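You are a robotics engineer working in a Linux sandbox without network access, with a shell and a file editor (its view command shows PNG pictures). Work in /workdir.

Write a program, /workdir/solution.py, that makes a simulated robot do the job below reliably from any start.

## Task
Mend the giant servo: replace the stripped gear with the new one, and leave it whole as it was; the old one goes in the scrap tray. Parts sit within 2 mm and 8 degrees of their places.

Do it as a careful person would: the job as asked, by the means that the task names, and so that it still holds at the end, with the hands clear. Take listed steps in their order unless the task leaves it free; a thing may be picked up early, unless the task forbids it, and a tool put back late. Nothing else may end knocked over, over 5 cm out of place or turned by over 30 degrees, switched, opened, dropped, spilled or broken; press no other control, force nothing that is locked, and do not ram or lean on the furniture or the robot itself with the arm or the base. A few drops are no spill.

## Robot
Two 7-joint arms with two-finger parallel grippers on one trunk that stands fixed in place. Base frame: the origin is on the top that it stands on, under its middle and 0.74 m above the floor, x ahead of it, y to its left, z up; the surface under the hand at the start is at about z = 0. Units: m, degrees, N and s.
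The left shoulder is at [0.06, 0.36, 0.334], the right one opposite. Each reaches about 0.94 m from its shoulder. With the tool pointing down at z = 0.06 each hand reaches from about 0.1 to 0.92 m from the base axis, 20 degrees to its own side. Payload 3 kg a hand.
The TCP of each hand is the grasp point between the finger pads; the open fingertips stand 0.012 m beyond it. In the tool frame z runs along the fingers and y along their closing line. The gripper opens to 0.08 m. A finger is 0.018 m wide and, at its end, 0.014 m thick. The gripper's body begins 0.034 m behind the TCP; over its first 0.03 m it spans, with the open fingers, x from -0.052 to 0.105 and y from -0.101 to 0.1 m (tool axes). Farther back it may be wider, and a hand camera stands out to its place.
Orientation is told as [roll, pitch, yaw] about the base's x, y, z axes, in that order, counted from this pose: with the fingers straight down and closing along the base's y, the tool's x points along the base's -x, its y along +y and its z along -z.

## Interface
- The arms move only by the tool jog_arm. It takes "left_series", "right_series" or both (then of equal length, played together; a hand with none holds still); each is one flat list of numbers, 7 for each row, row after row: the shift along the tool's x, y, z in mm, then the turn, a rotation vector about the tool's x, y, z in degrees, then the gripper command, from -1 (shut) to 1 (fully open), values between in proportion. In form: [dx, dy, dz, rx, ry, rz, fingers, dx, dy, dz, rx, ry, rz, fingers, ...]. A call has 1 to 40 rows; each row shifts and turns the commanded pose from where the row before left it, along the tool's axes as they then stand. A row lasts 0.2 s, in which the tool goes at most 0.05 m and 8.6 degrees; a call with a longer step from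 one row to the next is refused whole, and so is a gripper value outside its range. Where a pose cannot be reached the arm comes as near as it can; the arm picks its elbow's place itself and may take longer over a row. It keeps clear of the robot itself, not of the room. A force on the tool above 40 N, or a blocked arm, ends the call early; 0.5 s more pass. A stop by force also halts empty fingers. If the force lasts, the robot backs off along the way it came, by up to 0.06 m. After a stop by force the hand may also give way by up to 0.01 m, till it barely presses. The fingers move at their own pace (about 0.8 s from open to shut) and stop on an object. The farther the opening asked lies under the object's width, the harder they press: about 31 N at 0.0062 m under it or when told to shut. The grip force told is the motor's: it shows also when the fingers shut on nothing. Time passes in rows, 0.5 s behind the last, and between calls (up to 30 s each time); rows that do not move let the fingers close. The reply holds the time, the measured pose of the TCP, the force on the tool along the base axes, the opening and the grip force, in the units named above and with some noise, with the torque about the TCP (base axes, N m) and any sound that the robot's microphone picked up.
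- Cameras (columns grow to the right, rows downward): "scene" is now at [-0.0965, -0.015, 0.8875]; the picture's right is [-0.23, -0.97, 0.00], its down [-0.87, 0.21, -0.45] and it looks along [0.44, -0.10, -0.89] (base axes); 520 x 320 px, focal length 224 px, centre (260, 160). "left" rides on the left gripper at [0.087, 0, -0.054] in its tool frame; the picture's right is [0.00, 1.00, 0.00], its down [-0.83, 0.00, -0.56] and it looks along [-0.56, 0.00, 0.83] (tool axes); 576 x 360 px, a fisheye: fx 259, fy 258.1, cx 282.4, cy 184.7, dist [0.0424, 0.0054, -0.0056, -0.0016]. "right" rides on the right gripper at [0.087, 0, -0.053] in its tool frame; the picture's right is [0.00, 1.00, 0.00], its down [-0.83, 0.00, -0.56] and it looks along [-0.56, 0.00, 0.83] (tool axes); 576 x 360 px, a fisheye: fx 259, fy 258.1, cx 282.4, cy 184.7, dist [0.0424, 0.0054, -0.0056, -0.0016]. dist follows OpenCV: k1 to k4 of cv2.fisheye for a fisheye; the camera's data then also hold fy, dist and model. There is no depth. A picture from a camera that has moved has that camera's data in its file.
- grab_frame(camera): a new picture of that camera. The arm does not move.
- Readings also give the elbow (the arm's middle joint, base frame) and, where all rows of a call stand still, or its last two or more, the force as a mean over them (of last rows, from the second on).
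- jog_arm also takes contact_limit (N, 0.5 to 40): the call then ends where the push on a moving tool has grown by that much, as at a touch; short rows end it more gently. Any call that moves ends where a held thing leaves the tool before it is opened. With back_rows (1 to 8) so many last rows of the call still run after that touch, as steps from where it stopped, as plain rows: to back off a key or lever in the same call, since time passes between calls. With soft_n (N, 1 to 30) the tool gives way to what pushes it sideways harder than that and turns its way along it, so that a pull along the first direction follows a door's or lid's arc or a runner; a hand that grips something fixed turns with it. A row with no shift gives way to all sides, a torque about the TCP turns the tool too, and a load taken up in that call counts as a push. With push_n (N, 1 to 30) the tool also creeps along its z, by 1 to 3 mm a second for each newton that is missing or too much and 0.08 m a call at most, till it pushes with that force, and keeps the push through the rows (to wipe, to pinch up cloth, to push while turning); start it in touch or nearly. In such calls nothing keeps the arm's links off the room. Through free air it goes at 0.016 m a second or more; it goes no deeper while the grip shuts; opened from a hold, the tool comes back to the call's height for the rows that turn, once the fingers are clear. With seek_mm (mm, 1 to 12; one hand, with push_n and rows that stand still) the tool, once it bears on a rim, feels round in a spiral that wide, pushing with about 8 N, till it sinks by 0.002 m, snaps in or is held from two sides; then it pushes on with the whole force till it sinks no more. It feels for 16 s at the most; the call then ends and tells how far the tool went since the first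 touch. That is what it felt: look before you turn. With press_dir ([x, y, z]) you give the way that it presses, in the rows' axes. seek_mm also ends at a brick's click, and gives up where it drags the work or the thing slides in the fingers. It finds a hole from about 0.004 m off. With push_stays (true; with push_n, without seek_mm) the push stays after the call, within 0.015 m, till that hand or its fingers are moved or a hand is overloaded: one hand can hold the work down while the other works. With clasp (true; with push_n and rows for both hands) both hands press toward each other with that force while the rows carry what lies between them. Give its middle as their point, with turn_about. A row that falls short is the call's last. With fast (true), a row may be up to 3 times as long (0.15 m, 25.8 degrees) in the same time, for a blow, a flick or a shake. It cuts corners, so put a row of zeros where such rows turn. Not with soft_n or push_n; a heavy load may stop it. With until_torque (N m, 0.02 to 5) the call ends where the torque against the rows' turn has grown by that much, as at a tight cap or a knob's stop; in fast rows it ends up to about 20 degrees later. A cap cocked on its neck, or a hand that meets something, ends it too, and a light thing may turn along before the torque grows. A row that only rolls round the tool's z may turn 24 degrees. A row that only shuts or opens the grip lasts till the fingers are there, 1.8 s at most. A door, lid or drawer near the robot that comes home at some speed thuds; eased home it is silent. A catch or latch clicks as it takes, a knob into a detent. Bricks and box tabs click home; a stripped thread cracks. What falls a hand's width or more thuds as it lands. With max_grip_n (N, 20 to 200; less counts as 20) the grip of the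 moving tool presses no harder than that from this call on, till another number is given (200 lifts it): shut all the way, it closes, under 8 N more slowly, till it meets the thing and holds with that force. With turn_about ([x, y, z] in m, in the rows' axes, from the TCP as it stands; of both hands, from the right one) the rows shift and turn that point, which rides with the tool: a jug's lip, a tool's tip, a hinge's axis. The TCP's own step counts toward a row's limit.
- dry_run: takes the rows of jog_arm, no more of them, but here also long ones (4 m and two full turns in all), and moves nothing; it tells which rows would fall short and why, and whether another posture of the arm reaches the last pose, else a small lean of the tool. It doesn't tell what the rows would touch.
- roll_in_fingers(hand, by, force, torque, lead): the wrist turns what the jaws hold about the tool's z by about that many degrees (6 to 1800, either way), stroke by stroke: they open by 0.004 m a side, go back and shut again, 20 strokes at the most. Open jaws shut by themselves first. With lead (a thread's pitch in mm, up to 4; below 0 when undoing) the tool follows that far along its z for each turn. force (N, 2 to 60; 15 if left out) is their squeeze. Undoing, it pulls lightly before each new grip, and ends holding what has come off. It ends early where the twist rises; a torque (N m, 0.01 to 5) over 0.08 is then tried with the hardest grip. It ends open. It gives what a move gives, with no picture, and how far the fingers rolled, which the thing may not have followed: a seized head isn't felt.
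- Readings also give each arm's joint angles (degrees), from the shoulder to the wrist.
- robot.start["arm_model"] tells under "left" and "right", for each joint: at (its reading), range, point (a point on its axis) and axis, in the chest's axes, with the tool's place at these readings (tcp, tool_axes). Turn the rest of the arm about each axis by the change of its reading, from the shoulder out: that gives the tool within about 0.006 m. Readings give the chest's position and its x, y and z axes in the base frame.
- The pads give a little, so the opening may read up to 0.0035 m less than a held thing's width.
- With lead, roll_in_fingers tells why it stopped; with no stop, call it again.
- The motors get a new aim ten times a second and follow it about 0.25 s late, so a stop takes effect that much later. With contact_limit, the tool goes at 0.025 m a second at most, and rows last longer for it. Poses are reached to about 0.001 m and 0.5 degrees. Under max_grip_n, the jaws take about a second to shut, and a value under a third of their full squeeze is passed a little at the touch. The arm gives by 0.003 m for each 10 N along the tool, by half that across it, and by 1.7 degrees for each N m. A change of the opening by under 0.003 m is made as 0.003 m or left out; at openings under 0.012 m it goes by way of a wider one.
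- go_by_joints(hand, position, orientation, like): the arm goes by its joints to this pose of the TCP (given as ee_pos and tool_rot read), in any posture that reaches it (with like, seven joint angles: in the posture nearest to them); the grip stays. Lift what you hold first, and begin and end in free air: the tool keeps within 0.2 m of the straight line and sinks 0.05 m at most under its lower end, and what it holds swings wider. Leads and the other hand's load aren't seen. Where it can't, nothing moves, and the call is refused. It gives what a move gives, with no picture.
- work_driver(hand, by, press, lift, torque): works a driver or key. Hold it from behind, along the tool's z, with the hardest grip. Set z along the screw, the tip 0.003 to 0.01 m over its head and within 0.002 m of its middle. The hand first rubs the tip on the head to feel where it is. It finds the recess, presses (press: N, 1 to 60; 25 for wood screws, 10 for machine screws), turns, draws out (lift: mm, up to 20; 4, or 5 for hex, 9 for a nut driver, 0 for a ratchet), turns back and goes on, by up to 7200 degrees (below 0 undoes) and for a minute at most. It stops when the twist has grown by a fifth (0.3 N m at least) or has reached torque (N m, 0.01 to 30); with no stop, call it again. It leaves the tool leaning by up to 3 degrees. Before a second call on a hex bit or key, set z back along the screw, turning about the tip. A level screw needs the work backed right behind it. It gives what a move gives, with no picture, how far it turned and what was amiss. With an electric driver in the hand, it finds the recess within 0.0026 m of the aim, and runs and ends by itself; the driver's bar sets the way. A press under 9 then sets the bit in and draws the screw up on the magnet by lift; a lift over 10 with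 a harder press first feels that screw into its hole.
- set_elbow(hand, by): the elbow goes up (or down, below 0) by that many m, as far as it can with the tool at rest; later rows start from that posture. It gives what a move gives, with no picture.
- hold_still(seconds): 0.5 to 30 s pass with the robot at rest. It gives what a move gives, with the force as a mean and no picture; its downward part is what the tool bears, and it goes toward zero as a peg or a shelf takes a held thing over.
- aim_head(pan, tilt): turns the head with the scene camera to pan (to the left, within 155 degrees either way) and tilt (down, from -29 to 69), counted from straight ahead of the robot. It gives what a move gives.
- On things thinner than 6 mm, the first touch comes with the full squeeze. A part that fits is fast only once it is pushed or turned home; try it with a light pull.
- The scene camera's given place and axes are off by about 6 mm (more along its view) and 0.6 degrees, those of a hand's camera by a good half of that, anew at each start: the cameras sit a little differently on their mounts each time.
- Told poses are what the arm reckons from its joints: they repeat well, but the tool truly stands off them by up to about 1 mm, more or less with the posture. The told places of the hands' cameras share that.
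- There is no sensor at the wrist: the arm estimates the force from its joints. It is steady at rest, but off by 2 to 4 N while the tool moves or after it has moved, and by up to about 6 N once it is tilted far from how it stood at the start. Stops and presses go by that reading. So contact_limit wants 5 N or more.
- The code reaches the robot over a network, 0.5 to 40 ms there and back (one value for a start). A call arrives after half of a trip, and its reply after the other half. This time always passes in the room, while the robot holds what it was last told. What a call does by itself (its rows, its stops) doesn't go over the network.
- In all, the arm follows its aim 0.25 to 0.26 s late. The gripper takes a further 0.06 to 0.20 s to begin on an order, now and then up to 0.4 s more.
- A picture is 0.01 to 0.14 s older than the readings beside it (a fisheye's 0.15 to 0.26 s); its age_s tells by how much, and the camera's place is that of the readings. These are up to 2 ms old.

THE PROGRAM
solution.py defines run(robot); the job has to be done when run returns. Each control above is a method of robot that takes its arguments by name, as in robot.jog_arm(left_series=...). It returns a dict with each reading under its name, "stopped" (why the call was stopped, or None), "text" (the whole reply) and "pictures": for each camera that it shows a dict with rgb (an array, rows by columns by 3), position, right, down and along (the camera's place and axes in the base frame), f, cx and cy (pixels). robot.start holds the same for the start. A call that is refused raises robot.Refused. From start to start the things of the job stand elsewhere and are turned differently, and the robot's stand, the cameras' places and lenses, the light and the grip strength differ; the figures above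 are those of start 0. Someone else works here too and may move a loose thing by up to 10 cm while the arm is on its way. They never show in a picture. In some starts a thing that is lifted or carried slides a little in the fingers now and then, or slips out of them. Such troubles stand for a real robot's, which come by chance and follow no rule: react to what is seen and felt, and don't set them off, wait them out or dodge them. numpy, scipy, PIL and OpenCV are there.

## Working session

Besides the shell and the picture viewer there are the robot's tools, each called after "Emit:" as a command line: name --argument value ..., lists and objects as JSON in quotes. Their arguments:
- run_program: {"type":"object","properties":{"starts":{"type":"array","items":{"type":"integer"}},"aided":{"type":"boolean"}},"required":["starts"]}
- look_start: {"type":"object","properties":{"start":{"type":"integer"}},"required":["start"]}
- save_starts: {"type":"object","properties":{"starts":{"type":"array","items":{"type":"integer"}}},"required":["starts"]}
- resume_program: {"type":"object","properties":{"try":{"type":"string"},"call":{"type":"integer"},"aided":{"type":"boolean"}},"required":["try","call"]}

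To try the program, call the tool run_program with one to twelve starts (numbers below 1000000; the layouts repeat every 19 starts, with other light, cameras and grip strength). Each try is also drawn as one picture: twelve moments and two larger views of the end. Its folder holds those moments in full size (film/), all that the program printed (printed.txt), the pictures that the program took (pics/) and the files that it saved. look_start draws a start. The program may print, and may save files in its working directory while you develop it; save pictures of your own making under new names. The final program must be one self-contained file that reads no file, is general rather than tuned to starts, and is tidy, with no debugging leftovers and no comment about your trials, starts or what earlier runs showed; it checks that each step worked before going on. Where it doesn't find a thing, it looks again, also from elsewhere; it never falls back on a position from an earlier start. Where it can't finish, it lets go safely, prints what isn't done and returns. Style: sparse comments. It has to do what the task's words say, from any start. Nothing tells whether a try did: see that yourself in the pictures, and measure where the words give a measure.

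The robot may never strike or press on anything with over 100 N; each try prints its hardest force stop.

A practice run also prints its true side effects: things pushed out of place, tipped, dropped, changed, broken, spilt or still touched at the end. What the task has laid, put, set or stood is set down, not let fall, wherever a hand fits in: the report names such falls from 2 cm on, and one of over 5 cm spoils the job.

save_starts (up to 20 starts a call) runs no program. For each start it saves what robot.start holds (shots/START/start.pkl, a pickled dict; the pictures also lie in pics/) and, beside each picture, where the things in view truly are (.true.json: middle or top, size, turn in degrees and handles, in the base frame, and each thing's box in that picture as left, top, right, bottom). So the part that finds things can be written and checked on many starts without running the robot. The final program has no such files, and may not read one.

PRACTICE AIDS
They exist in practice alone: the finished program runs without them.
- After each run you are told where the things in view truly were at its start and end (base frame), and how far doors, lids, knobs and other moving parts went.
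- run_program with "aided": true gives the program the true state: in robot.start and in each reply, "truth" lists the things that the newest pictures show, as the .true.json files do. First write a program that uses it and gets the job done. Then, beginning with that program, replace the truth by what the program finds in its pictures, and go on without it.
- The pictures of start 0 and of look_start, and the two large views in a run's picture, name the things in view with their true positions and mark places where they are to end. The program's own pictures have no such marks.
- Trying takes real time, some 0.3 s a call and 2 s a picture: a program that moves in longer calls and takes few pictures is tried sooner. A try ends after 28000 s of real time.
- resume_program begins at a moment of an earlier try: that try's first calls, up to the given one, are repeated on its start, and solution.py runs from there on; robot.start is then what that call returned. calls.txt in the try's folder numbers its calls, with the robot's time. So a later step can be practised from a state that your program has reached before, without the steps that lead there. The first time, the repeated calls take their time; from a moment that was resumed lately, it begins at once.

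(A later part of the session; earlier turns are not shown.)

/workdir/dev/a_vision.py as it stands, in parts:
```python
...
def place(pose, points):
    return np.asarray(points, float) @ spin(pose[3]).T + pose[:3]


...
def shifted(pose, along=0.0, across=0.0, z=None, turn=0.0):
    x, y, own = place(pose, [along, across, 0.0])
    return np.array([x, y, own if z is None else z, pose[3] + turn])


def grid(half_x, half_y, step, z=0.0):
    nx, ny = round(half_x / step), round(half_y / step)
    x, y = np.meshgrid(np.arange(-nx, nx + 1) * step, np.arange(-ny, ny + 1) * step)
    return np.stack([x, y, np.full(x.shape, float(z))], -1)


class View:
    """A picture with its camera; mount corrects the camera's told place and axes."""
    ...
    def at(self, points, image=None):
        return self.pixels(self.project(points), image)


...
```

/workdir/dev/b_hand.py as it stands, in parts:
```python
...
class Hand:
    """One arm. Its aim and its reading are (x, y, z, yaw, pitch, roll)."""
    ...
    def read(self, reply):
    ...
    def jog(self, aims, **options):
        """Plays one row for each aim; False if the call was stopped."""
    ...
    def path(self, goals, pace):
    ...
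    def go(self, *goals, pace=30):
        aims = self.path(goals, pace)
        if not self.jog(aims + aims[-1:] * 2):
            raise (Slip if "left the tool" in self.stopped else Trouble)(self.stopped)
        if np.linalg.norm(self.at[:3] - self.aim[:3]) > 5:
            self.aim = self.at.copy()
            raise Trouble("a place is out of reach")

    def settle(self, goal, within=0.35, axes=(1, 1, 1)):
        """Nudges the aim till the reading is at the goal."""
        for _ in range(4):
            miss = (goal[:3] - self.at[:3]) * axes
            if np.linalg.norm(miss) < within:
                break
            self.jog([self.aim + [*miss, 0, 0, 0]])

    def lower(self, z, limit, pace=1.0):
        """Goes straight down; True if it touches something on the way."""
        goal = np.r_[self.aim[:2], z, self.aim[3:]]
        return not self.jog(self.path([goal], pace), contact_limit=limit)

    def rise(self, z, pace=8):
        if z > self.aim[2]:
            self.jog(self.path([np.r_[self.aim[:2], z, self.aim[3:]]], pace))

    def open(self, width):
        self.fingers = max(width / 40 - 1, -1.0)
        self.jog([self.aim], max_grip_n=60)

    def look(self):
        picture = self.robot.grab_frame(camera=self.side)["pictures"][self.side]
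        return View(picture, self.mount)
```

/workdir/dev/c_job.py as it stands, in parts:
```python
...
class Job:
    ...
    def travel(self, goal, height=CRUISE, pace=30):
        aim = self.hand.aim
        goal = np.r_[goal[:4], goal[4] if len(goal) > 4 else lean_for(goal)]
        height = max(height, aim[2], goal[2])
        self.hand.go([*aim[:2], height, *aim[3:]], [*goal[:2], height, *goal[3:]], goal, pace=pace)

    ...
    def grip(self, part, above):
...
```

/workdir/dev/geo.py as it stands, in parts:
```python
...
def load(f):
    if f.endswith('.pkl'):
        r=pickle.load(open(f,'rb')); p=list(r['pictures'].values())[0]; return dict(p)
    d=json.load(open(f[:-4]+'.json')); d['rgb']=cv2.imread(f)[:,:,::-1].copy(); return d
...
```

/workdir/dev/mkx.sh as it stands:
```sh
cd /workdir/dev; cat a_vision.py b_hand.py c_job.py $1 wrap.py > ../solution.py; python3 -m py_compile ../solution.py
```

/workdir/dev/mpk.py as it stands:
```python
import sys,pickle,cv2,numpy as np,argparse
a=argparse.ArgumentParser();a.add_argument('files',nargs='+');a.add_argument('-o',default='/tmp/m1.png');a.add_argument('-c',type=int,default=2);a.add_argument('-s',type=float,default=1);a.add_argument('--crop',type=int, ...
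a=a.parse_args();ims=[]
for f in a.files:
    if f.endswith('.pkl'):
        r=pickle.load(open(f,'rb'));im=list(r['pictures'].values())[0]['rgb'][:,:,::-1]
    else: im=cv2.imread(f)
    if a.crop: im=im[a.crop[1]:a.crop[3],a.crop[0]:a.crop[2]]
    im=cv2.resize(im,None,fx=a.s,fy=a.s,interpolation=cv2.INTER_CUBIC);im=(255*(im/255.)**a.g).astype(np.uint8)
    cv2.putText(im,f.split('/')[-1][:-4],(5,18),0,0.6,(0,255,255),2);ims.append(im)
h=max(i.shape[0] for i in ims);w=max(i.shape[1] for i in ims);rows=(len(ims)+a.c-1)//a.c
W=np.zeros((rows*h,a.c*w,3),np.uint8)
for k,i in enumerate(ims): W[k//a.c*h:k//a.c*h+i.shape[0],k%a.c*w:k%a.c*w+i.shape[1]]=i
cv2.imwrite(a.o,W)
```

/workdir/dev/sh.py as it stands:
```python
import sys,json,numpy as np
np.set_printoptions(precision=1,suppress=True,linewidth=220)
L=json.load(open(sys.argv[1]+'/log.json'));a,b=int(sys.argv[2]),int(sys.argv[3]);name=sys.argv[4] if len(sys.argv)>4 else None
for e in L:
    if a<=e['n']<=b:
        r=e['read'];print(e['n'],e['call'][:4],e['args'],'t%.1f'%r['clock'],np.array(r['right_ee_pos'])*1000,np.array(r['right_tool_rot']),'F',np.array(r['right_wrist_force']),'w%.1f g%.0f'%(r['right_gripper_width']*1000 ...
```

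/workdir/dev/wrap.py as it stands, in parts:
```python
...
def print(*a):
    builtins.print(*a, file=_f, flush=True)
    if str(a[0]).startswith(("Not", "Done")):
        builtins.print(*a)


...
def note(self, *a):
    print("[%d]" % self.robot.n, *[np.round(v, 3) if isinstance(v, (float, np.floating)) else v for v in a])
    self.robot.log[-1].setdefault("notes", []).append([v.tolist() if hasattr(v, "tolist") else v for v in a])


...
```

```bash
cd /workdir; python3 dev/mpk.py runs/016_start15/pics/{004_right,123_right,126_right,226_right}.png -c 2 -s 1.3; head -12 runs/016_start15/calls.txt | cut -c1-150; sed -n 22,30p runs/016_start15/calls.txt | cut -c1-150
```

```text
1 2.5 s jog_arm
2 5.3 s jog_arm
3 5.3 s grab_frame
4 7.8 s jog_arm
5 7.8 s grab_frame
6 10.0 s jog_arm
7 10.0 s grab_frame
8 15.7 s jog_arm
9 15.8 s grab_frame
10 19.3 s jog_arm
11 19.3 s grab_frame
12 21.3 s jog_arm
22 31.4 s jog_arm
23 32.2 s jog_arm
24 32.9 s jog_arm
25 34.5 s jog_arm
26 34.6 s grab_frame
27 36.5 s jog_arm
28 36.5 s grab_frame
29 40.3 s jog_arm
30 40.3 s grab_frame
```

View /tmp/m1.png

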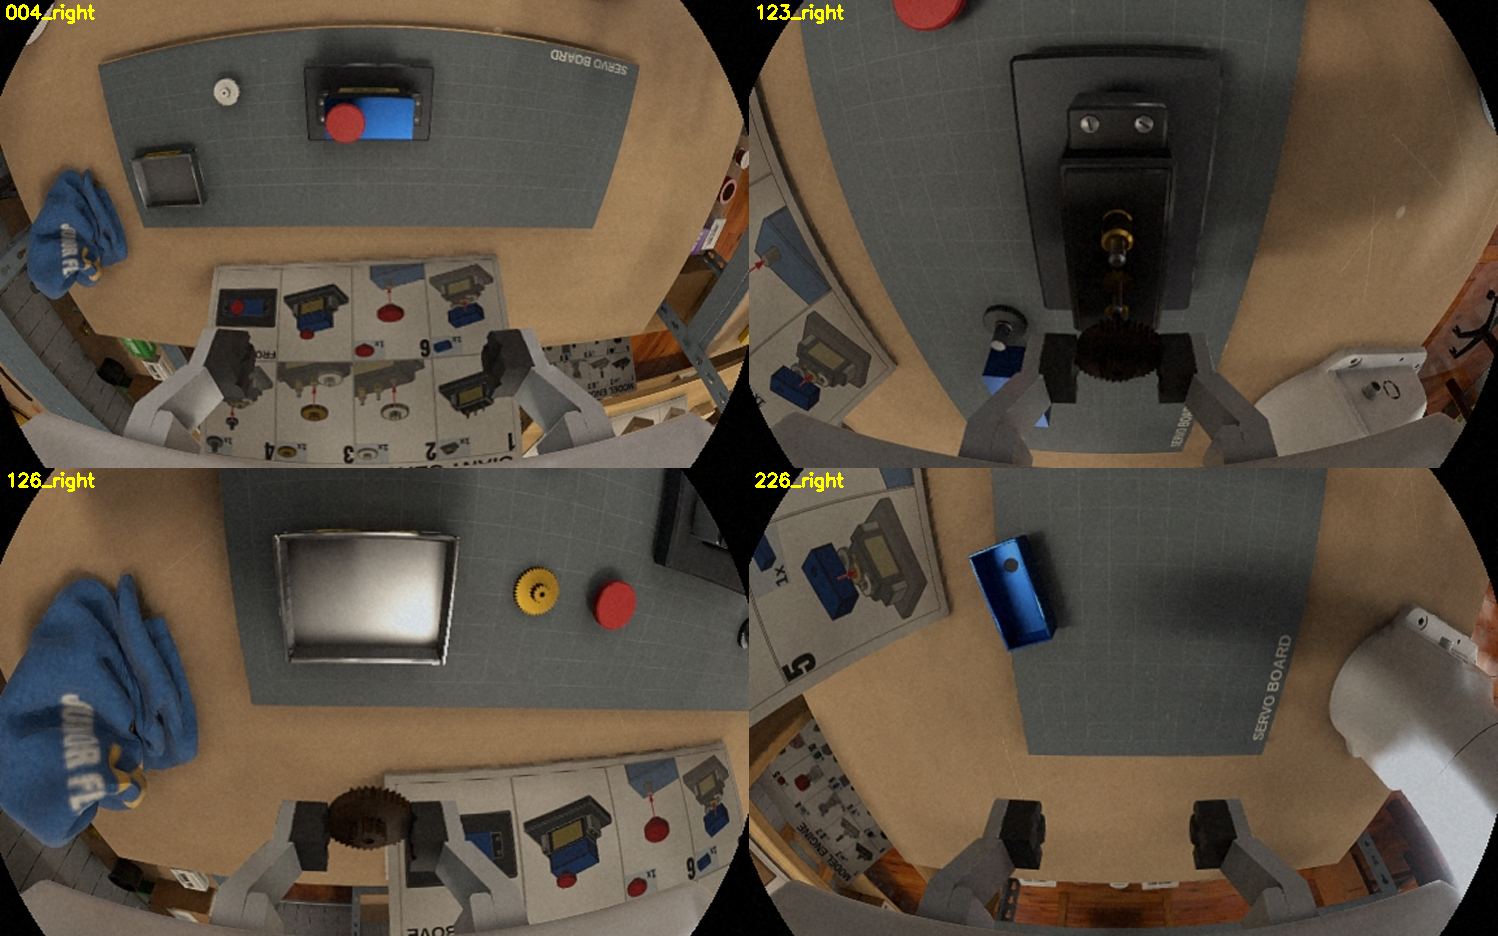

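```bash
cd /workdir; cat > dev/ins.py <<'E'
import sys,json,numpy as np
np.set_printoptions(precision=1,suppress=True,linewidth=220)
for d in sys.argv[1:]:
    L=json.load(open(d+'/log.json'));out=[]
    for e in L:
        for n in e.get('notes',[]):
            if n[0]=='insert': out.append('%.0f'%n[2][2])
            if n[0]=='gripped': out.append('|')
    print(d,' '.join(out).replace('| | | | | |','|'))
E
python3 dev/ins.py runs/016_start*; python3 dev/sh.py runs/016_start1 140 196 "brass gear" | cut -c1-170 | awk 'NR<26 || /insert/'; grep -h "servo\b" runs/016_start1/printed.txt | head -20 | cut -c1-150
```

```text
runs/016_start1 | 12 13 5 13 -0 | 9 12 12 12 10
runs/016_start13 | 13 0 | -0 | -0 | 2 | 0
runs/016_start15 | -0 | -0 | -1 |
runs/016_start19 | |
runs/016_start2 | 0 | -0 | -0 | 1 | 0
runs/016_start3 | -0 | -0 | -0 | 1 | 0
runs/016_start4 | 0 | -0 | -0 | 17 17 17 17 17
runs/016_start5 | 12 12 14 14 0 | -0 | -0 | 1 | 1
runs/016_start6 | 0 | 12 11 12 0 | -0 | 2 | 0
runs/016_start7 | -0 | 0 | -1 | 1 | 1
runs/016_start8 | -0 | 0 | -0 | 1 | 1
runs/016_start9 | -0 | 0 | -0 | 1 | 1
140 jog_ {'contact_limit': 7} t188.4 [273.9 128.3  92. ] [-0.1  0.  90.6] F [-0.2  2.   0.6] w25.9 g33 [346, -40, 20, -90.0, 0] ['insert']
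141 jog_ {} t189.9 [272.5 127.5 103.9] [-0.1  0.  90.6] F [ 0.9  0.1 -0.4] w25.9 g33 [346, -40, 20, -90.0, 0] 
142 jog_ {} t191.3 [270.6 127.5 103.5] [-0.1  0.  90.6] F [1. 0. 0.] w25.9 g33 [346, -40, 20, -90.0, 0] 
143 jog_ {} t192.1 [271.4 128.7 103.4] [-0.1  0.  90.6] F [ 0.5 -0.8  0. ] w25.9 g33 [346, -40, 20, -90.0, 0] 
144 jog_ {'contact_limit': 7} t193.9 [271.5 129.2 100.3] [-0.1  0.  90.6] F [ 1.7 -1.5  1.9] w25.9 g33 [346, -40, 20, -90.0, 0] ['insert']
145 jog_ {} t194.9 [271.4 129.1 103.7] [-0.1  0.  90.6] F [ 0.6 -1.8 -1.6] w25.9 g34 [346, -40, 20, -90.0, 0] 
146 jog_ {} t196.2 [272.6 128.2 103.8] [-0.1  0.  90.6] F [-0.2 -0.9 -0.3] w25.9 g32 [346, -40, 20, -90.0, 0] 
147 jog_ {} t197.0 [274.6 128.2 104.7] [-0.1  0.  90.6] F [-0.9 -0.4 -0.6] w25.9 g33 [346, -40, 20, -90.0, 0] 
148 jog_ {} t197.9 [273.9 129.  103.7] [-0.1  0.  90.6] F [ 0.   1.2 -0.7] w25.9 g33 [346, -40, 20, -90.0, 0] 
149 jog_ {} t198.6 [274.  128.9 103.8] [-0.1  0.  90.6] F [ 0.2  1.  -0.2] w25.9 g33 [346, -40, 20, -90.0, 0] 
150 jog_ {'contact_limit': 7} t203.2 [274.1 128.8  86.8] [-0.1  0.  90.6] F [0.  1.  1.5] w25.9 g33 [346, -40, 20, -90.0, 0] ['insert']
151 jog_ {'max_grip_n': 60} t204.2 [274.1 128.8  86.7] [-0.1  0.  90.6] F [0.5 1.6 1.2] w37.9 g0 [346, -40, 20, -90.0, 0] 
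152 jog_ {} t206.5 [274.2 128.9 145.1] [-0.1  0.  90.6] F [-0.2  1.  -0.8] w37.9 g0 [346, -40, 20, -90.0, 0] 
153 jog_ {} t209.5 [344.6  22.   65.5] [-0.1  0.  90.6] F [ 0.8 -1.3 -0.9] w41.0 g0 [346, -40, 20, -90.0, 0] 
154 grab {'camera': 'right'} t209.5 [344.6  22.   65.5] [-0.1  0.  90.6] F [ 0.8 -1.3 -0.9] w41.0 g0 [346, -40, 20, -90.0, 0] ['measured brass gear']
155 jog_ {} t211.7 [344.8 -40.9  45.8] [-0.1  0.  90.6] F [ 0.1 -2.2  2.1] w41.0 g0 [346, -40, 20, -90.0, 0] 
156 jog_ {} t213.2 [344.8 -40.5  30.7] [-0.1  0.  90.6] F [ 0.7 -1.9  1.1] w41.0 g0 [346, -40, 20, -90.0, 0] 
157 jog_ {'contact_limit': 12} t214.4 [345.  -40.4  28.2] [-0.1  0.  90.6] F [ 0.2 -0.5  1.8] w41.0 g0 [346, -40, 20, -90.0, 0] 
158 jog_ {} t215.2 [345.9 -39.6  27.5] [-0.1  0.  90.6] F [ 0.1 -2.   0. ] w41.0 g0 [346, -40, 20, -90.0, 0] 
159 jog_ {'max_grip_n': 60} t216.1 [345.9 -39.6  27.4] [-0.1  0.  90.6] F [ 0.3 -2.  -0.2] w26.2 g33 [346, -40, 20, -90.0, 0] ['gripped']
160 grab {'camera': 'right'} t216.1 [345.9 -39.6  27.4] [-0.1  0.  90.6] F [ 0.3 -2.  -0.2] w26.2 g33 [346, -40, 20, -90.0, 0] 
161 jog_ {} t218.1 [346.  -39.5  43.6] [-0.1  0.1 90.6] F [ 0.2 -0.3  0.1] w26.2 g34 [346, -40, 36, -90.0, 0] 
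162 grab {'camera': 'right'} t218.1 [346.  -39.5  43.6] [-0.1  0.1 90.6] F [ 0.2 -0.3  0.1] w26.2 g34 [346, -40, 36, -90.0, 0] 
163 jog_ {} t221.7 [271.7 138.8 145.4] [-0.1  0.  90.6] F [-0.5 -2.5 -0.2] w26.2 g33 [272, 139, 138, -90.0, 0] 
164 grab {'camera': 'right'} t221.7 [271.7 138.8 145.4] [-0.1  0.  90.6] F [-0.5 -2.5 -0.2] w26.2 g33 [272, 139, 138, -90.0, 0] ['servo']
168 jog_ {'contact_limit': 7} t228.6 [273.7 109.6 100.2] [-0.1  0.1 90.6] F [1.2 1.2 0.4] w26.2 g33 [274, 109, 93, -90.0, 0] ['insert']
175 jog_ {'contact_limit': 7} t236.8 [273.5 110.6 103.1] [-0.1  0.1 90.6] F [ 1.2 -0.1  0.5] w26.2 g33 [274, 110, 96, -90.0, 0] ['insert']
182 jog_ {'contact_limit': 7} t244.3 [272.5 107.8 103.5] [-0.1  0.  90.6] F [ 0.6 -0.7  0.6] w26.2 g33 [273, 108, 96, -90.0, 0] ['insert']
189 jog_ {'contact_limit': 7} t251.7 [271.6 109.2 103.5] [-0.1  0.  90.6] F [-1.   0.1  0.4] w26.2 g33 [272, 109, 96, -90.0, 0] ['insert']
193 jog_ {'contact_limit': 7} t257.6 [274.2 110.  101.8] [-0.1  0.1 90.6] F [ 1.7 -2.   0.2] w26.2 g33 [275, 110, 95, -90.0, 0] ['insert']
      T[0] servo wheel [275, 91, 107, -90.0, 0] 
      T[0] giant servo leaflet [560, 110, 133, -90.0, 0] 
      T[0] giant servo [275, 110, 54, -90.0, 0] 
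[15] servo [273.86 110.01   0.    90.35] 0.809 [-2.09  1.73  9.63 -0.05  0.27 -0.51]
[17] servo [273.76 110.06   0.    90.44] 0.967
      T[22] servo wheel [274, 91, 107, -90.0, 1] rel [-0.1  0.  -8. ]
      T[24] servo wheel [274, 91, 124, -90.0, 1] rel [-0.2 -0.3 -7.2]
      T[26] servo wheel [346, 15, 30, -90.0, 1] rel [-0.1 -0.5 -8.1]
      T[28] servo wheel [346, 15, 22, -90.0, 1] rel [ 0.3 -0.7 -7.5]
      T[29] servo wheel [346, 15, 22, -90.0, 0] rel [ 0.4 -0.7 -7.4]
[32] servo [273.63 110.11   0.    90.39] 0.971
      T[43] giant servo [274, 110, 54, -90.0, 0] 
[53] servo [272.9  109.79   0.    90.65] 0.905
[71] servo [273.15 109.61   0.    90.61] 0.946
[89] servo [273.   109.78   0.    90.65] 0.944
[122] servo [273.09 109.75   0.    90.65] 0.941
[164] servo [273.07 109.53   0.    90.66] 0.943
END t=259 calls=196 {'new gear': [274, 129, 79, -90.0, 0], 'gear cover': [344, 265, 29, -90.0, 0], 'servo wheel': [346, 15, 22, -90.0, 0], 'giant serv
```

```bash
cd /workdir; cat > dev/lat.py <<'E'
import sys,json,numpy as np
np.set_printoptions(precision=1,suppress=True,linewidth=220,floatmode='fixed')
for d in sys.argv[1:]:
    L=json.load(open(d+'/log.json'));g=[];ins=[];servo=None;k=0
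    for i,e in enumerate(L):
        for n in e.get('notes',[]):
            if n[0]=='servo':
                servo=np.array(n[1])
                if len(n)>3: mount=np.array(n[3])
            p=np.array(e['read']['right_ee_pos'])*1000;F=e['read']['right_wrist_force']
            if n[0] in('gripped','insert'):
                c,s=np.cos(np.radians(servo[3])),np.sin(np.radians(servo[3]));r=p[:2]-servo[:2];ac=-s*r[0]+c*r[1]
                if n[0]=='gripped' and p[2]>70: g.append('%.1f/%.0f'%(ac,-F[0]))
                if n[0]=='insert' and n[2][2]<2.5: ins.append('%.1f/%.0f'%(ac,-F[0]))
    print(d[9:],'off',' '.join(g),' on',' '.join(ins),mount)
E
python3 dev/lat.py runs/016_start*
```

```text
start1 off -0.2/-2 -1.2/-5 -0.6/-1 -0.7/0 -0.8/-3  on -1.2/-0 [-2.1  1.7  9.6 -0.1  0.3 -0.5]
start13 off -0.1/1 -0.3/-0 -0.7/0 -0.3/-2 -0.0/-2  on -0.1/-0 -0.6/0 -0.7/1 -0.3/-1 0.6/-0 [ 0.8  2.4 -5.5  0.2 -0.0  0.0]
start15 off -0.1/0 0.1/2 -0.1/1 0.1/0 0.4/1  on -0.3/-0 0.2/1 -0.2/2 [-0.5 -0.1 -5.3 -0.3  0.1 -0.3]
start19 off -0.3/-0 -0.0/-2  on  [ 1.6  1.6 -2.2 -0.5  0.4 -0.5]
start2 off -0.3/1 -0.7/-2 -0.4/-3 -0.8/0 -0.4/-2  on -0.1/-0 -0.7/0 -0.4/0 -0.4/-1 -0.3/-2 [ 1.3  3.2 -2.2  0.1  0.3 -0.2]
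start3 off 0.9/1 0.7/4 0.3/3 0.7/2 0.3/5  on 0.2/0 0.6/2 0.2/1 0.5/1 0.2/0 [-0.1  2.7 -4.0 -0.2  0.3 -0.1]
start4 off 0.2/2 0.4/2 0.5/-1 0.4/1 0.1/-0  on 0.2/-0 0.4/-1 0.3/1 [ 2.4 -0.3  5.9  0.2  0.2 -0.2]
start5 off -0.6/1 -0.8/-2 -0.8/-0 -0.6/-2 -0.7/-1  on -1.0/-0 -0.6/0 -0.7/1 -0.8/-0 -0.8/1 [-1.6  0.8 -1.9 -0.4 -0.0 -0.3]
start6 off 0.1/0 0.8/1 0.3/0 0.2/1 0.1/3  on 0.5/0 0.9/-0 0.1/2 0.5/2 0.4/2 [ 0.1 -1.0 -3.6  0.7  0.3  0.0]
start7 off -0.3/-1 -0.1/-0 -0.4/-0 -0.5/-0 0.0/-0  on -0.1/1 -0.3/1 0.3/-0 0.0/0 -0.5/-1 [ 0.0 -2.2 -8.7  0.4  0.2 -0.4]
start8 off 0.1/-1 -0.9/-3 -0.6/1 -0.5/-0 -0.5/-1  on -0.6/-1 -0.6/-1 -0.6/-0 -0.6/-0 -0.8/0 [-0.5 -0.9  2.5 -0.5 -0.3 -0.6]
start9 off -0.3/-0 0.4/-0 -0.1/1 -0.3/2 0.0/1  on 0.1/1 -0.2/-0 0.1/1 -0.0/0 0.5/1 [-1.2 -1.7  1.2 -0.1 -0.2  0.0]
```

```bash
cd /workdir; sed -n 160,170p runs/016_start1/calls.txt; cat > dev/x1.py <<'E'


def run(robot):
    h = Hand(robot, "right")
    h.fingers = -1.0
    base = np.r_[274.0, 109.6, 108.5, h.at[3], 0, 0]
    for off in [(0, 0), (2, 0), (0, 2), (-2, -2), (3, 0), (0, -3.5), (-1.2, 1.2)]:
        goal = base + [off[0], off[1], 0, 0, 0, 0]
        h.go(goal, pace=5)
        h.settle(goal)
        t = h.lower(88, 7)
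        print("off", off, "touch", t, h.at, h.force, robot.known["brass gear"], robot.known["giant servo"])
        if h.at[2] > 94:
            t0 = robot.last["clock"]
            h.jog([h.aim] * 2, push_n=8, seek_mm=4)
            print("  seek", h.stopped, h.at, h.force, robot.last["clock"] - t0, robot.known["brass gear"], robot.known["giant servo"])
            h.aim = h.at.copy()
            h.jog([h.aim])
            print("  after", h.at, h.force)
        h.rise(108.5, 3)
        print("  up", h.at - h.aim, h.force)
        h.aim = h.at.copy()
E
sh dev/mkx.sh x1.py
```

```text
160 216.1 s grab_frame
161 218.1 s jog_arm
162 218.1 s grab_frame
163 221.7 s jog_arm
164 221.7 s grab_frame
165 225.0 s jog_arm
166 225.8 s jog_arm
167 225.8 s grab_frame
168 228.6 s jog_arm
169 229.9 s jog_arm
170 231.3 s jog_arm
```

Emit:
resume_program --try "016_start1" --call 166 --aided true

```text
start 1: the program ran to its end; ended at 235 s after 8 calls; force stops 0; side effects: giant second is still touched; picture: runs/017_start1/film.png
truly, at the start (base frame, m): new gear middle [0.255, -0.04, 0.03], turned -90.0 degrees; gear cover middle [0.275, 0.11, 0.083], turned -90.0 degrees; servo wheel middle [0.275, 0.091, 0.107], turned -90.0 degrees; scrap tray top [0.355, -0.14, 0.019], turned -90.0 degrees; giant servo leaflet middle [0.56, 0.11, 0.133], turned -90.0 degrees; scrap tray middle [0.355, -0.14, 0.026], turned -90.0 degrees; giant servo middle [0.275, 0.11, 0.054], turned -90.0 degrees; servo board middle [0.315, 0.11, 0.015], turned -90.0 degrees; club t-shirt middle [0.444, -0.365, 0.035], its own corners (two of the hem, then the upper outer ends) [[0.363, -0.36, 0.002], [0.439, -0.342, 0.001], [0.46, -0.463, 0.001], [0.383, -0.292, 0.003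]], the middle of its top edge [0.536, -0.418, 0.002], 17% lying open
truly, at the end (base frame, m): new gear middle [0.274, 0.129, 0.079], turned -90.0 degrees; brass gear middle [0.274, 0.11, 0.084], turned -90.0 degrees; output gear middle [0.344, 0.2, 0.026], turned -90.0 degrees; gear cover middle [0.344, 0.265, 0.029], turned -90.0 degrees; servo wheel middle [0.346, 0.015, 0.022], turned -90.0 degrees; scrap tray top [0.355, -0.14, 0.019], turned -90.0 degrees; giant servo middle [0.274, 0.11, 0.054], turned -90.0 degrees; servo board middle [0.315, 0.11, 0.015], turned -90.0 degrees; scrap tray middle [0.355, -0.14, 0.026], turned -90.0 degrees; giant servo leaflet middle [0.56, 0.11, 0.133], turned -90.0 degrees
```

```bash
cd /workdir; cut -c1-400 runs/017_start1/dev.txt | grep -v "T\[0\]"
```

```text
Traceback (most recent call last):
  File "solution.py", line 642, in run
    _run(spy)
    ~~~~^^^^^
  File "solution.py", line 570, in run
    print("off", off, "touch", t, h.at, h.force, robot.known["brass gear"], robot.known["giant servo"])
                                                 ~~~~~~~~~~~^^^^^^^^^^^^^^
KeyError: 'brass gear'

      T[7] brass gear [274, 110, 84, -90.0, 0] rel [ 0.4  0.  -7.6]
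      T[7] output gear [344, 200, 26, -90.0, 0] 
END t=234 calls=8 {'new gear': [274, 129, 79, -90.0, 0], 'gear cover': [344, 265, 29, -90.0, 0], 'servo wheel': [346, 15, 22, -90.0, 0], 'giant servo': [274, 110, 54, -90.0, 0], 'scrap tray': [355, -140, 26, -90.0, 0], 'giant servo leaflet': [560, 110, 133, -90.0, 0], 'brass gear': [274, 110, 84, -90.0, 0], 'output gear': [344, 200, 26, -90.0, 0]}
```

```bash
cd /workdir; sed -i 's/        t = h.lower(88, 7)/        t = h.lower(88, 7); h.look()/; s/            print("  seek"/            h.look(); print("  seek"/' dev/x1.py; sh dev/mkx.sh x1.py
```

```text
(no output)
```

Emit:
resume_program --try "016_start1" --call 166 --aided true

```text
start 1: the program ran to its end; ended at 311 s after 65 calls; force stops 0; side effects: giant second is still touched; picture: runs/018_start1/film.png
truly, at the start (base frame, m): new gear middle [0.255, -0.04, 0.03], turned -90.0 degrees; gear cover middle [0.275, 0.11, 0.083], turned -90.0 degrees; servo wheel middle [0.275, 0.091, 0.107], turned -90.0 degrees; scrap tray top [0.355, -0.14, 0.019], turned -90.0 degrees; giant servo leaflet middle [0.56, 0.11, 0.133], turned -90.0 degrees; scrap tray middle [0.355, -0.14, 0.026], turned -90.0 degrees; giant servo middle [0.275, 0.11, 0.054], turned -90.0 degrees; servo board middle [0.315, 0.11, 0.015], turned -90.0 degrees; club t-shirt middle [0.444, -0.365, 0.035], its own corners (two of the hem, then the upper outer ends) [[0.363, -0.36, 0.002], [0.439, -0.342, 0.001], [0.46, -0.463, 0.001], [0.383, -0.292, 0.003]], the middle of its top edge [0.536, -0.418, 0.002], 17% lying open
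truly, at the end (base frame, m): new gear middle [0.274, 0.129, 0.079], turned -90.0 degrees; brass gear middle [0.274, 0.11, 0.101], turned -90.0 degrees; output gear middle [0.344, 0.2, 0.026], turned -90.0 degrees; gear cover middle [0.345, 0.265, 0.029], turned -90.0 degrees; servo wheel middle [0.346, 0.015, 0.022], turned -90.0 degrees; scrap tray top [0.355, -0.14, 0.019], turned -90.0 degrees; giant servo middle [0.274, 0.11, 0.054], turned -90.0 degrees; servo board middle [0.315, 0.11, 0.015], turned -90.0 degrees; scrap tray middle [0.355, -0.14, 0.026], turned -90.0 degrees; giant servo leaflet middle [0.56, 0.11, 0.133], turned -90.0 degrees
```

```bash
cd /workdir; cut -c1-420 runs/018_start1/dev.txt | grep -v "T\["
```

```text
off (0, 0) touch True [274.4 110.1  91.8  90.6   0.1  -0.1] [ 0.8 -0.7  2.7] [274, 110, 84, -90.0, 0] [274, 110, 54, -90.0, 0]
  up [-0.1  0.1 -0.6  0.   0.1 -0.1] [-0.6 -1.1 -1.6]
off (2, 0) touch True [275.4 110.  103.1  90.6  -0.2   0.2] [1.1 0.8 1.6] [276, 110, 96, -90.0, 0] [274, 110, 54, -90.0, 0]
      X[12] t=243.9 ['the right tool went since the first touch: [-0.0014, -0.0004, -0.0113]', 'stopped in row 2 (right hand): it sank and bears again, or is held from two sides; the commanded pose is now the measured one']
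  seek stopped in row 2 (right hand): it sank and bears again, or is held from two sides; the commanded pose is now the measured one [273.9 109.7  91.4  90.6  -0.2   0.2] [ 0.4 -1.6  2.6] 3.5 [274, 110, 84, -90.0, 0] [274, 110, 54, -90.0, 0]
  after [273.9 109.7  91.4  90.6  -0.2   0.2] [ 0.3 -1.3  2.1]
  up [ 0.   0.  -0.5  0.   0.   0. ] [ 0.2 -0.8 -0.3]
off (0, 2) touch True [274.1 111.4 103.1  90.6  -0.3  -0.3] [-0.7 -0.6  1.9] [274, 111, 96, -90.0, 0] [274, 110, 54, -90.0, 0]
      X[22] t=256.6 ['the right tool went since the first touch: [0.0, -0.0011, -0.0116]', 'stopped in row 2 (right hand): it sank and bears again, or is held from two sides; the commanded pose is now the measured one']
  seek stopped in row 2 (right hand): it sank and bears again, or is held from two sides; the commanded pose is now the measured one [274.1 110.3  91.3  90.6  -0.2  -0.3] [ 0.3 -0.7  0.6] 3.8000000000000114 [274, 110, 84, -90.0, 0] [274, 110, 54, -90.0, 0]
  after [274.2 110.4  91.3  90.6  -0.3  -0.3] [ 0.3 -0.5  0. ]
  up [-0.1 -0.3  0.6  0.  -0.1  0. ] [-1.4 -1.   0. ]
off (-2, -2) touch True [273.2 107.4 103.5  90.6  -0.3  -0.3] [-0.8 -0.2  3.1] [273, 107, 96, -90.0, 0] [274, 110, 54, -90.0, 0]
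      X[33] t=270.0 ['the right tool went since the first touch: [0.0007, 0.0023, -0.012]', 'stopped in row 2 (right hand): it sank and bears again, or is held from two sides; the commanded pose is now the measured one']
  seek stopped in row 2 (right hand): it sank and bears again, or is held from two sides; the commanded pose is now the measured one [273.8 110.   91.5  90.7   0.   -0.1] [ 0.4 -0.9  1.9] 4.300000000000011 [274, 110, 84, -90.0, 0] [274, 110, 54, -90.0, 0]
  after [273.8 110.   91.5  90.6  -0.1  -0.1] [ 0.4 -0.8  2.1]
  up [ 0.1 -0.2 -0.8 -0.1 -0.1  0. ] [ 0.4  0.3 -0.7]
off (3, 0) touch True [277.8 109.9 103.5  90.6  -0.1  -0.1] [ 0.5 -1.3  2.6] [278, 110, 96, -90.0, 0] [274, 110, 54, -90.0, 0]
      X[44] t=285.1 ['the right tool went since the first touch: [-0.004, -0.0002, -0.012]', 'stopped in row 2 (right hand): it sank and bears again, or is held from two sides; the commanded pose is now the measured one']
  seek stopped in row 2 (right hand): it sank and bears again, or is held from two sides; the commanded pose is now the measured one [273.6 109.9  91.5  90.7   0.   -0.1] [ 1.2 -0.9  1.2] 5.800000000000011 [274, 110, 84, -90.0, 0] [274, 110, 54, -90.0, 0]
  after [273.8 110.1  91.5  90.6  -0.1  -0.1] [ 1.4 -0.3  0.3]
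  up [ 0.6  0.2 -0.5 -0.1 -0.1  0. ] [ 0.4 -1.2 -1.2]
off (0, -3.5) touch True [274.4 106.6 103.1  90.6  -0.1  -0.1] [2.2 0.3 0.7] [275, 106, 96, -90.0, 0] [274, 110, 54, -90.0, 0]
      X[53] t=297.7 ['the right tool went since the first touch: [-0.0003, 0.003, -0.012]', 'stopped in row 2 (right hand): it sank and bears again, or is held from two sides; the commanded pose is now the measured one']
  seek stopped in row 2 (right hand): it sank and bears again, or is held from two sides; the commanded pose is now the measured one [274.2 109.7  91.1  90.6   0.   -0.1] [ 0.4 -0.7  2.5] 4.899999999999977 [274, 109, 84, -90.0, 0] [274, 110, 54, -90.0, 0]
  after [274.2 109.9  91.1  90.6  -0.1  -0.1] [0.7 0.2 0.1]
  up [-0.2 -0.1 -0.1  0.  -0.1  0. ] [ 0.5 -0.6 -1.3]
off (-1.2, 1.2) touch True [272.1 110.8 102.9  90.6  -0.1  -0.1] [-0.3 -0.5  0.4] [272, 111, 96, -90.0, 0] [274, 110, 54, -90.0, 0]
      X[62] t=308.4 ['the right tool went since the first touch: [0.0003, -0.001, -0.0111]', 'stopped in row 2 (right hand): it sank and bears again, or is held from two sides; the commanded pose is now the measured one']
  seek stopped in row 2 (right hand): it sank and bears again, or is held from two sides; the commanded pose is now the measured one [273.9 109.8  90.9  90.6   0.   -0.1] [ 1.  -1.7  2.9] 3.1999999999999886 [274, 109, 84, -90.0, 0] [274, 110, 54, -90.0, 0]
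  after [273.9 109.9  90.9  90.6  -0.1  -0.1] [ 1.1 -1.5  2.3]
  up [ 0.   0.6 -0.6  0.   0.   0. ] [ 1.5 -0.6 -0.6]
END t=311 calls=65 {'new gear': [274, 129, 79, -90.0, 0], 'brass gear': [274, 110, 101, -90.0, 0], 'output gear': [344, 200, 26, -90.0, 0], 'gear cover': [345, 265, 29, -90.0, 0], 'servo wheel': [346, 15, 22, -90.0, 0], 'giant servo': [274, 110, 54, -90.0, 0], 'scrap tray': [355, -140, 26, -90.0, 0], 'giant servo leaflet': [560, 110, 133, -90.0, 0]}
```

```bash
cd /workdir; for s in 1 2 3 4 5 6 7 8 9 13 15; do echo -n "$s: "; grep -c "rock" runs/016_start$s/printed.txt; done | tr '\n' ' '; echo; grep -n "rock\|heard" runs/016_start19/printed.txt | cut -c1-170; grep -n "rock\|heard" runs/016_start3/printed.txt | cut -c1-170;  python3 dev/sh.py runs/016_start19 33 41 "gear cover" | cut -c1-170
```

```text
1: 2 2: 2 3: 2 4: 2 5: 2 6: 2 7: 2 8: 2 9: 2 13: 2 15: 2 
13:      X[24] t=35.3 ['heard: pop']
19:      X[37] t=55.1 ['heard: pop']
23:[39] rock 0 [ 0.06 -1.28  2.5   0.39  0.1  -0.1 ] [ 0.9  0.  -1.1]
25:[40] rock 1 [ 0.56 -1.38  2.4  -0.21  0.    2.2 ] [ 2.   0.1 -1. ]
28:[41] rock 2 [-0.44 -1.08  2.8   0.09  0.3  -2.6 ] [-0.7 -0.1 -2.5]
31:[42] rock 3 [ 0.06 -1.28  2.9   0.19  0.1   0.1 ] [ 1.3 -0.4 -0.4]
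33:[43] rock 4 [-0.44 -1.18  3.6   0.29  0.    2.3 ] [-0.9 -0.5 -1.4]
35:[44] rock 5 [ 0.36 -1.48  3.4   0.19  0.2  -2.3 ] [-0.3  0.1 -2.3]
37:[45] rock 6 [-0.34 -0.68  3.8   0.19  0.1  -0.1 ] [ 0.3  0.1 -0.9]
39:[46] rock 7 [ 0.36 -0.38  3.7   0.29  0.    2.6 ] [ 0.5  0.  -0.3]
41:[47] rock 8 [ 0.06 -0.78  4.4   0.29  0.2  -2.5 ] [-0.6  0.  -1.4]
43:[48] rock 9 [-0.44 -0.58  4.3   0.29  0.1   0.1 ] [-0.2  0.  -0.9]
45:[49] rock 10 [-0.14 -0.48  4.2   0.29  0.    2.3 ] [ 0.5  0.5 -1.5]
47:[50] rock 11 [ 0.26 -0.98  4.9   0.19  0.3  -2.5 ] [ 0.3  1.5 -1.8]
12:      X[27] t=36.6 ['heard: pop']
20:[45] rock 0 [-0.62 -0.36  0.    0.3   0.1   0.1 ] [-3.9  3.5 -5.7]
21:      X[46] t=59.4 ['heard: pop']
24:[46] rock 1 [ 0.68 -0.36  2.8   0.1  -0.1   2.5 ] [-1.7  0.1  0.4]
186:      X[185] t=256.4 ['heard: snap', 'stops so far: 1, the hardest at 40 N']
188:[185] press [-0.57  0.14  0.   -0.02 -0.1   0.2 ] [-1.6 -0.6  0.8] heard: snap
215:      X[207] t=285.8 ['heard: snap', 'stops so far: 1, the hardest at 40 N']
219:[207] press [-0.24  0.87 -0.8   0.04  0.    0.1 ] [-2.1  0.6  2.3] heard: snap
33 jog_ {} t49.5 [274.4   9.  127.3] [ 0.   0.1 90.7] F [-0.2 -0.4 -0.8] w49.6 g0 [275, 10, 83, -90.0, 0] 
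34 jog_ {} t51.6 [274.    8.2  94.3] [ 0.   0.1 90.6] F [-0.4 -0.1  0.1] w49.6 g0 [275, 10, 83, -90.0, 0] 
35 jog_ {'contact_limit': 12} t52.8 [274.    8.5  91. ] [ 0.   0.1 90.6] F [-0.5 -0.5  0.7] w49.6 g0 [275, 10, 83, -90.0, 0] 
36 jog_ {} t53.5 [273.9   9.5  90.9] [ 0.   0.1 90.6] F [0.1 0.  0.9] w49.6 g0 [275, 10, 83, -90.0, 0] 
37 jog_ {'max_grip_n': 60} t55.1 [274.2   9.5  91.2] [-0.1  0.  90.7] F [ 1.7 -0.2  0.9] w34.3 g39 [274, 10, 83, -90.0, 1] ['gripped']
38 grab {'camera': 'right'} t55.1 [274.2   9.5  91.2] [-0.1  0.  90.7] F [ 1.7 -0.2  0.9] w34.3 g39 [274, 10, 83, -90.0, 1] 
39 jog_ {} t55.9 [274.4   9.5  93.7] [-0.1  0.1 90.7] F [ 0.9  0.  -1.1] w34.3 g39 [274, 10, 85, -90.0, 1] ['rock']
40 jog_ {} t56.6 [274.9   9.4  93.6] [ 2.2  0.  90.1] F [ 2.   0.1 -1. ] w34.3 g39 [275, 10, 85, -91.0, 2] ['rock']
41 jog_ {} t57.3 [273.9   9.7  94. ] [-2.6  0.3 90.4] F [-0.7 -0.1 -2.5] w34.3 g39 [274, 10, 86, -90.0, 3] ['rock']
```

```bash
cd /workdir; cat > dev/x2.py <<'E'


def run(robot):
    job = Job(robot)
    h = job.hand
    h.go(np.r_[h.aim[:2], 200, h.aim[3]])
    h.go([340, 60, 320, 0])
    h.look()
    s = job.true("giant servo")
    job.servo = np.array([s[0], s[1], 0, 90.0])
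    rng = np.random.default_rng(int(abs(robot.start["clock"]) * 10))
    names = {"gear cover": job.cover, "output gear": job.output, "servo wheel": job.wheel, "brass gear": job.brass, "new gear": job.new}
    spots = [(250, -50), (170, -60), (90, -75), (-100, -75), (-20, -95)]
    for (name, part), spot in zip(names.items(), spots):
        try:
            job.travel(shifted(job.servo, 0, -70, z=300, turn=-90), 300, 45)
            h.look()
            t = job.true(name)
            part.pose = np.r_[t[:2], t[2] - part.height / 2, 90.0]
            job.grip(part, {job.cover: 22, job.wheel: 14}.get(part, 13.5))
            h.rise(150)
            lean = rng.choice([-60, -80, -100, -110])
            goal = shifted(job.servo, *spot, z=150)
            h.go(goal)
            h.go(np.r_[goal[:3], 90, 0, 0] + [0, 0, -10, 0, lean, 0])
            h.open(80)
            h.go(goal)
            h.look()
        except Exception as e:
            print("failed", name, e)
    job.travel(shifted(job.servo, 0, -50, z=320, turn=-90), 320, 45)
    h.look()
    job.note("survey")
    for name, part in names.items():
        t = job.true(name)
        x = min(max(t[0], 290), s[0] + 100) if t[1] < -100 else min(t[0], s[0] + 100)
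        for yaw in (-90, 0, 90, 180):
            job.travel([x, t[1], 130, yaw, 0], 130, 45)
            h.look()
            job.note("view", name, job.true(name))
E
sh dev/mkx.sh x2.py; for s in 2 5 6 9 13; do python3 - <<E
import json
L=json.load(open('runs/016_start$s/log.json'))
print($s,[e['n'] for e in L for n in e.get('notes',[]) if n[0]=='measured new gear'])
E
done
```

```text
2 [108]
5 [106]
6 [111]
9 [107]
13 [112]
```

Emit:
resume_program --try "016_start2" --call 106 --aided true

```text
start 2: the program ran to its end; ended at 263 s after 60 calls; force stops 1, the hardest at 40 N; side effects: giant horn on the floor; picture: runs/019_start2/film.png
truly, at the start (base frame, m): new gear middle [0.255, -0.04, 0.03], turned -90.0 degrees; gear cover middle [0.275, 0.11, 0.083], turned -90.0 degrees; servo wheel middle [0.275, 0.091, 0.107], turned -90.0 degrees; scrap tray top [0.355, -0.14, 0.019], turned -90.0 degrees; giant servo leaflet middle [0.573, -0.008, 0.133], turned -92.0 degrees; scrap tray middle [0.355, -0.14, 0.026], turned -90.0 degrees; servo board middle [0.315, 0.11, 0.015], turned -90.0 degrees; giant servo middle [0.275, 0.11, 0.054], turned -90.0 degrees; club t-shirt middle [0.444, -0.365, 0.035], its own corners (two of the hem, then the upper outer ends) [[0.363, -0.36, 0.002], [0.439, -0.342, 0.001], [0.46, -0.463, 0.001], [0.383, -0.292, 0.003]], the middle of its top edge [0.536, -0.418, 0.002], 17% lying open
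truly, at the end (base frame, m): new gear middle [0.255, -0.04, 0.03], turned -90.0 degrees; brass gear middle [0.347, -0.039, 0.02], turned -90.0 degrees; output gear middle [0.336, 0.303, 0.026], turned -90.0 degrees; gear cover middle [0.339, 0.102, 0.039], turned -160.0 degrees; stripped gear middle [0.357, -0.14, 0.024], turned 180.0 degrees; scrap tray top [0.355, -0.14, 0.019], turned -90.0 degrees; giant servo middle [0.275, 0.11, 0.054], turned -90.0 degrees; servo board middle [0.315, 0.11, 0.015], turned -90.0 degrees; giant servo leaflet middle [0.573, -0.008, 0.133], turned -92.0 degrees; scrap tray middle [0.355, -0.14, 0.026], turned -90.0 degrees
```

```bash
cd /workdir; grep -v "T\[" runs/019_start2/dev.txt | cut -c1-250 | tail -30
```

```text
failed brass gear stopped in row 13 (right hand): the arm was blocked (upper arm on something outside); the commanded pose is now the measured one
      X[45] t=232.6 ['hardest press of base, trunk or arm so far: 36 N']
      X[47] t=236.5 ['the right upper arm leant on something, up to 134 N', 'hardest press of base, trunk or arm so far: 121 N', 'stopped in row 13 (right hand): the arm was blocked (upper arm on something outside); the commanded pose is now the meas
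failed new gear stopped in row 13 (right hand): the arm was blocked (upper arm on something outside); the commanded pose is now the measured one
      X[48] t=240.3 ['hardest press of base, trunk or arm so far: 121 N']
[49] survey
      X[50] t=245.2 ['hardest press of base, trunk or arm so far: 121 N']
[51] view gear cover [ 339.  102.   39. -160.   15.]
      X[52] t=248.7 ['hardest press of base, trunk or arm so far: 121 N']
[53] view gear cover [ 339.  102.   39. -160.   15.]
      X[54] t=252.3 ['hardest press of base, trunk or arm so far: 121 N']
[55] view gear cover [ 339.  102.   39. -160.   15.]
      X[56] t=255.8 ['hardest press of base, trunk or arm so far: 121 N']
[57] view gear cover [ 339.  102.   39. -160.   15.]
      X[58] t=263.0 ["right hand out of reach, approached as far as the arm can: row 33 (row 33: the arm would meet the robot's body; short by 0.004 m and 5.0 degrees)", 'hardest press of base, trunk or arm so far: 121 N']
Traceback (most recent call last):
  File "solution.py", line 660, in run
    _run(spy)
    ~~~~^^^^^
  File "solution.py", line 596, in run
    job.travel([x, t[1], 130, yaw, 0], 130, 45)
    ~~~~~~~~~~^^^^^^^^^^^^^^^^^^^^^^^^^^^^^^^^^
  File "solution.py", line 381, in travel
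    self.hand.go([*aim[:2], height, *aim[3:]], [*goal[:2], height, *goal[3:]], goal, pace=pace)
    ~~~~~~~~~~~~^^^^^^^^^^^^^^^^^^^^^^^^^^^^^^^^^^^^^^^^^^^^^^^^^^^^^^^^^^^^^^^^^^^^^^^^^^^^^^^
  File "solution.py", line 315, in go
    raise Trouble("a place is out of reach")
<run_path>.Trouble: a place is out of reach

END t=263 calls=60 {'new gear': [255, -40, 30, -90.0, 0], 'gear cover': [339, 102, 39, -160.0, 15], 'servo wheel': [782, 808, -733, 83.0, 180], 'scrap tray': [355, -140, 26, -90.0, 0], 'giant servo leaflet': [573, -8, 133, -92.0, 0], 'giant servo': [
```

View /workdir/runs/019_start2/film.png

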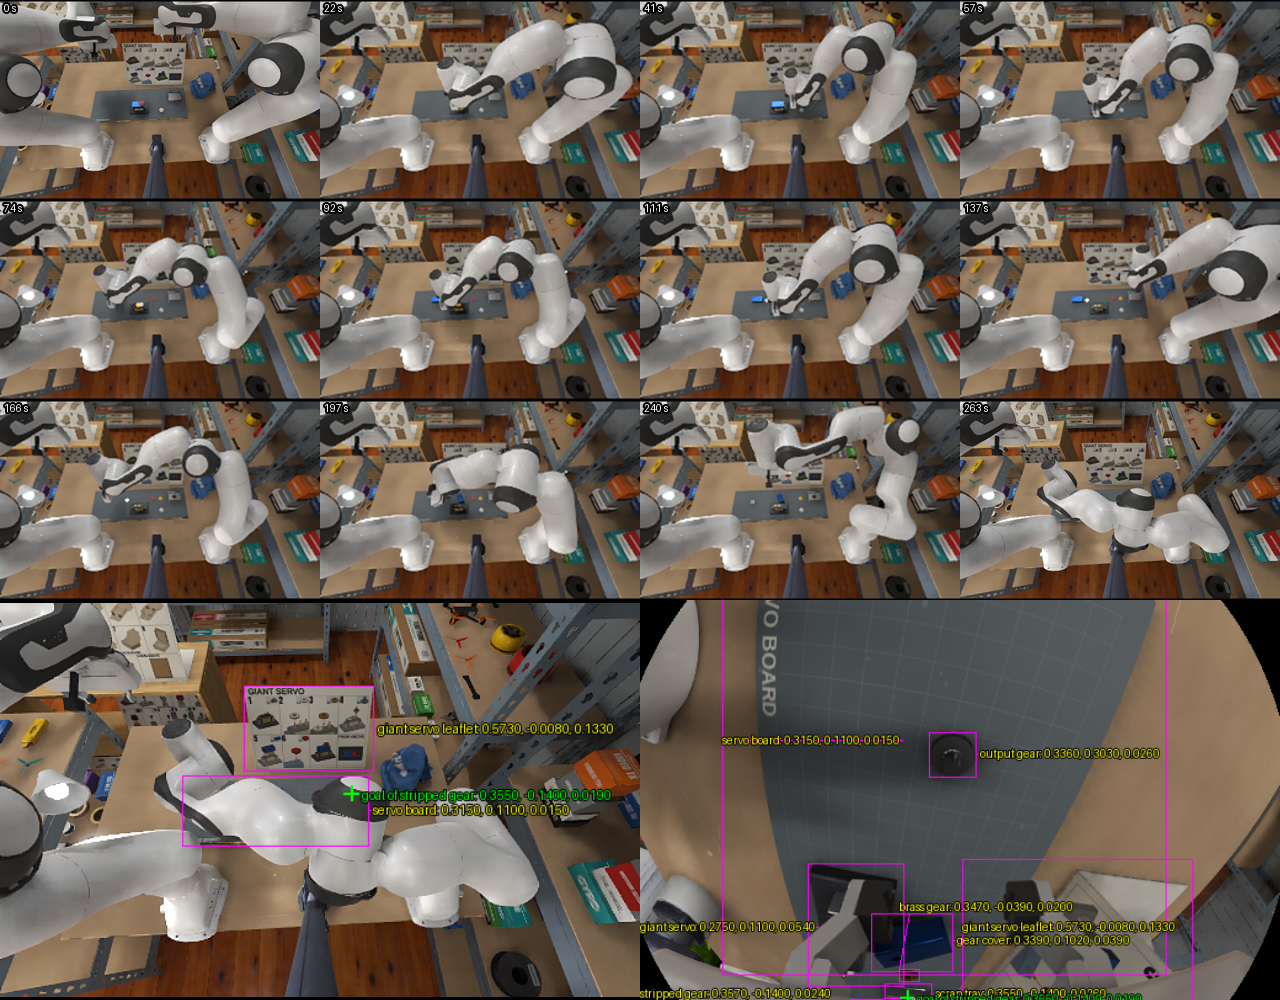

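```bash
cd /workdir; cat > dev/off.py <<'E'
import sys,json,glob,os,numpy as np,cv2
sys.path.insert(0,'/workdir/dev')
from a_vision import *
np.set_printoptions(precision=2,suppress=True,linewidth=200)
def pic(f):
    d=json.load(open(f[:-4]+'.json')); d['rgb']=cv2.imread(f)[:,:,::-1].copy(); return d
def grabs(run):
    L=json.load(open(run+'/log.json'))
    G=[e for e in L if e['call']=='grab_frame']
    F=[f for f in sorted(glob.glob(run+'/pics/*.png'),key=lambda f:int(os.path.basename(f).split('_')[0])) if not os.path.basename(f).startswith('000')]
    F=F[len(F)-len(G):]
    mount=np.zeros(6)
    for e in L:
        for n in e.get('notes',[]):
            if n[0]=='servo' and len(n)>3: mount=np.array(n[3])
    for e,f in zip(G,F): e['file']=f;e['mount']=mount
    return G
def view(e,mount=None): return View(pic(e['file']),e['mount'] if mount is None else mount)
def mont(ims,c,o='/tmp/m1.png',g=1):
    ims=[np.clip(i,0,255).astype(np.uint8) for i in ims];ims=[np.dstack([i]*3) if i.ndim==2 else i for i in ims]
    h=max(i.shape[0] for i in ims)+2;w=max(i.shape[1] for i in ims)+2;rows=(len(ims)+c-1)//c
    W=np.zeros((rows*h,c*w,3),np.uint8)
    for k,i in enumerate(ims): W[k//c*h:k//c*h+i.shape[0],k%c*w:k%c*w+i.shape[1]]=i
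    cv2.imwrite(o,(255*(W[:,:,::-1]/255.)**g).astype(np.uint8))
R16=['runs/016_start%d'%s for s in (1,2,3,4,5,6,7,8,9,13,15,19)]
E
cat > /tmp/a.py <<'E'
exec(open('/workdir/dev/off.py').read())
ims=[]
for r in R16:
    e=grabs(r)[0];v=view(e);s=e['truth']['giant servo']
    pose=np.array([s[0],s[1],0,90.])
    ims.append(v.at(place(pose,grid(380,170,1.5,30)+[0,-40,0])))
mont(ims,3)
E
python3 /tmp/a.py
```

```text
(no output)
```

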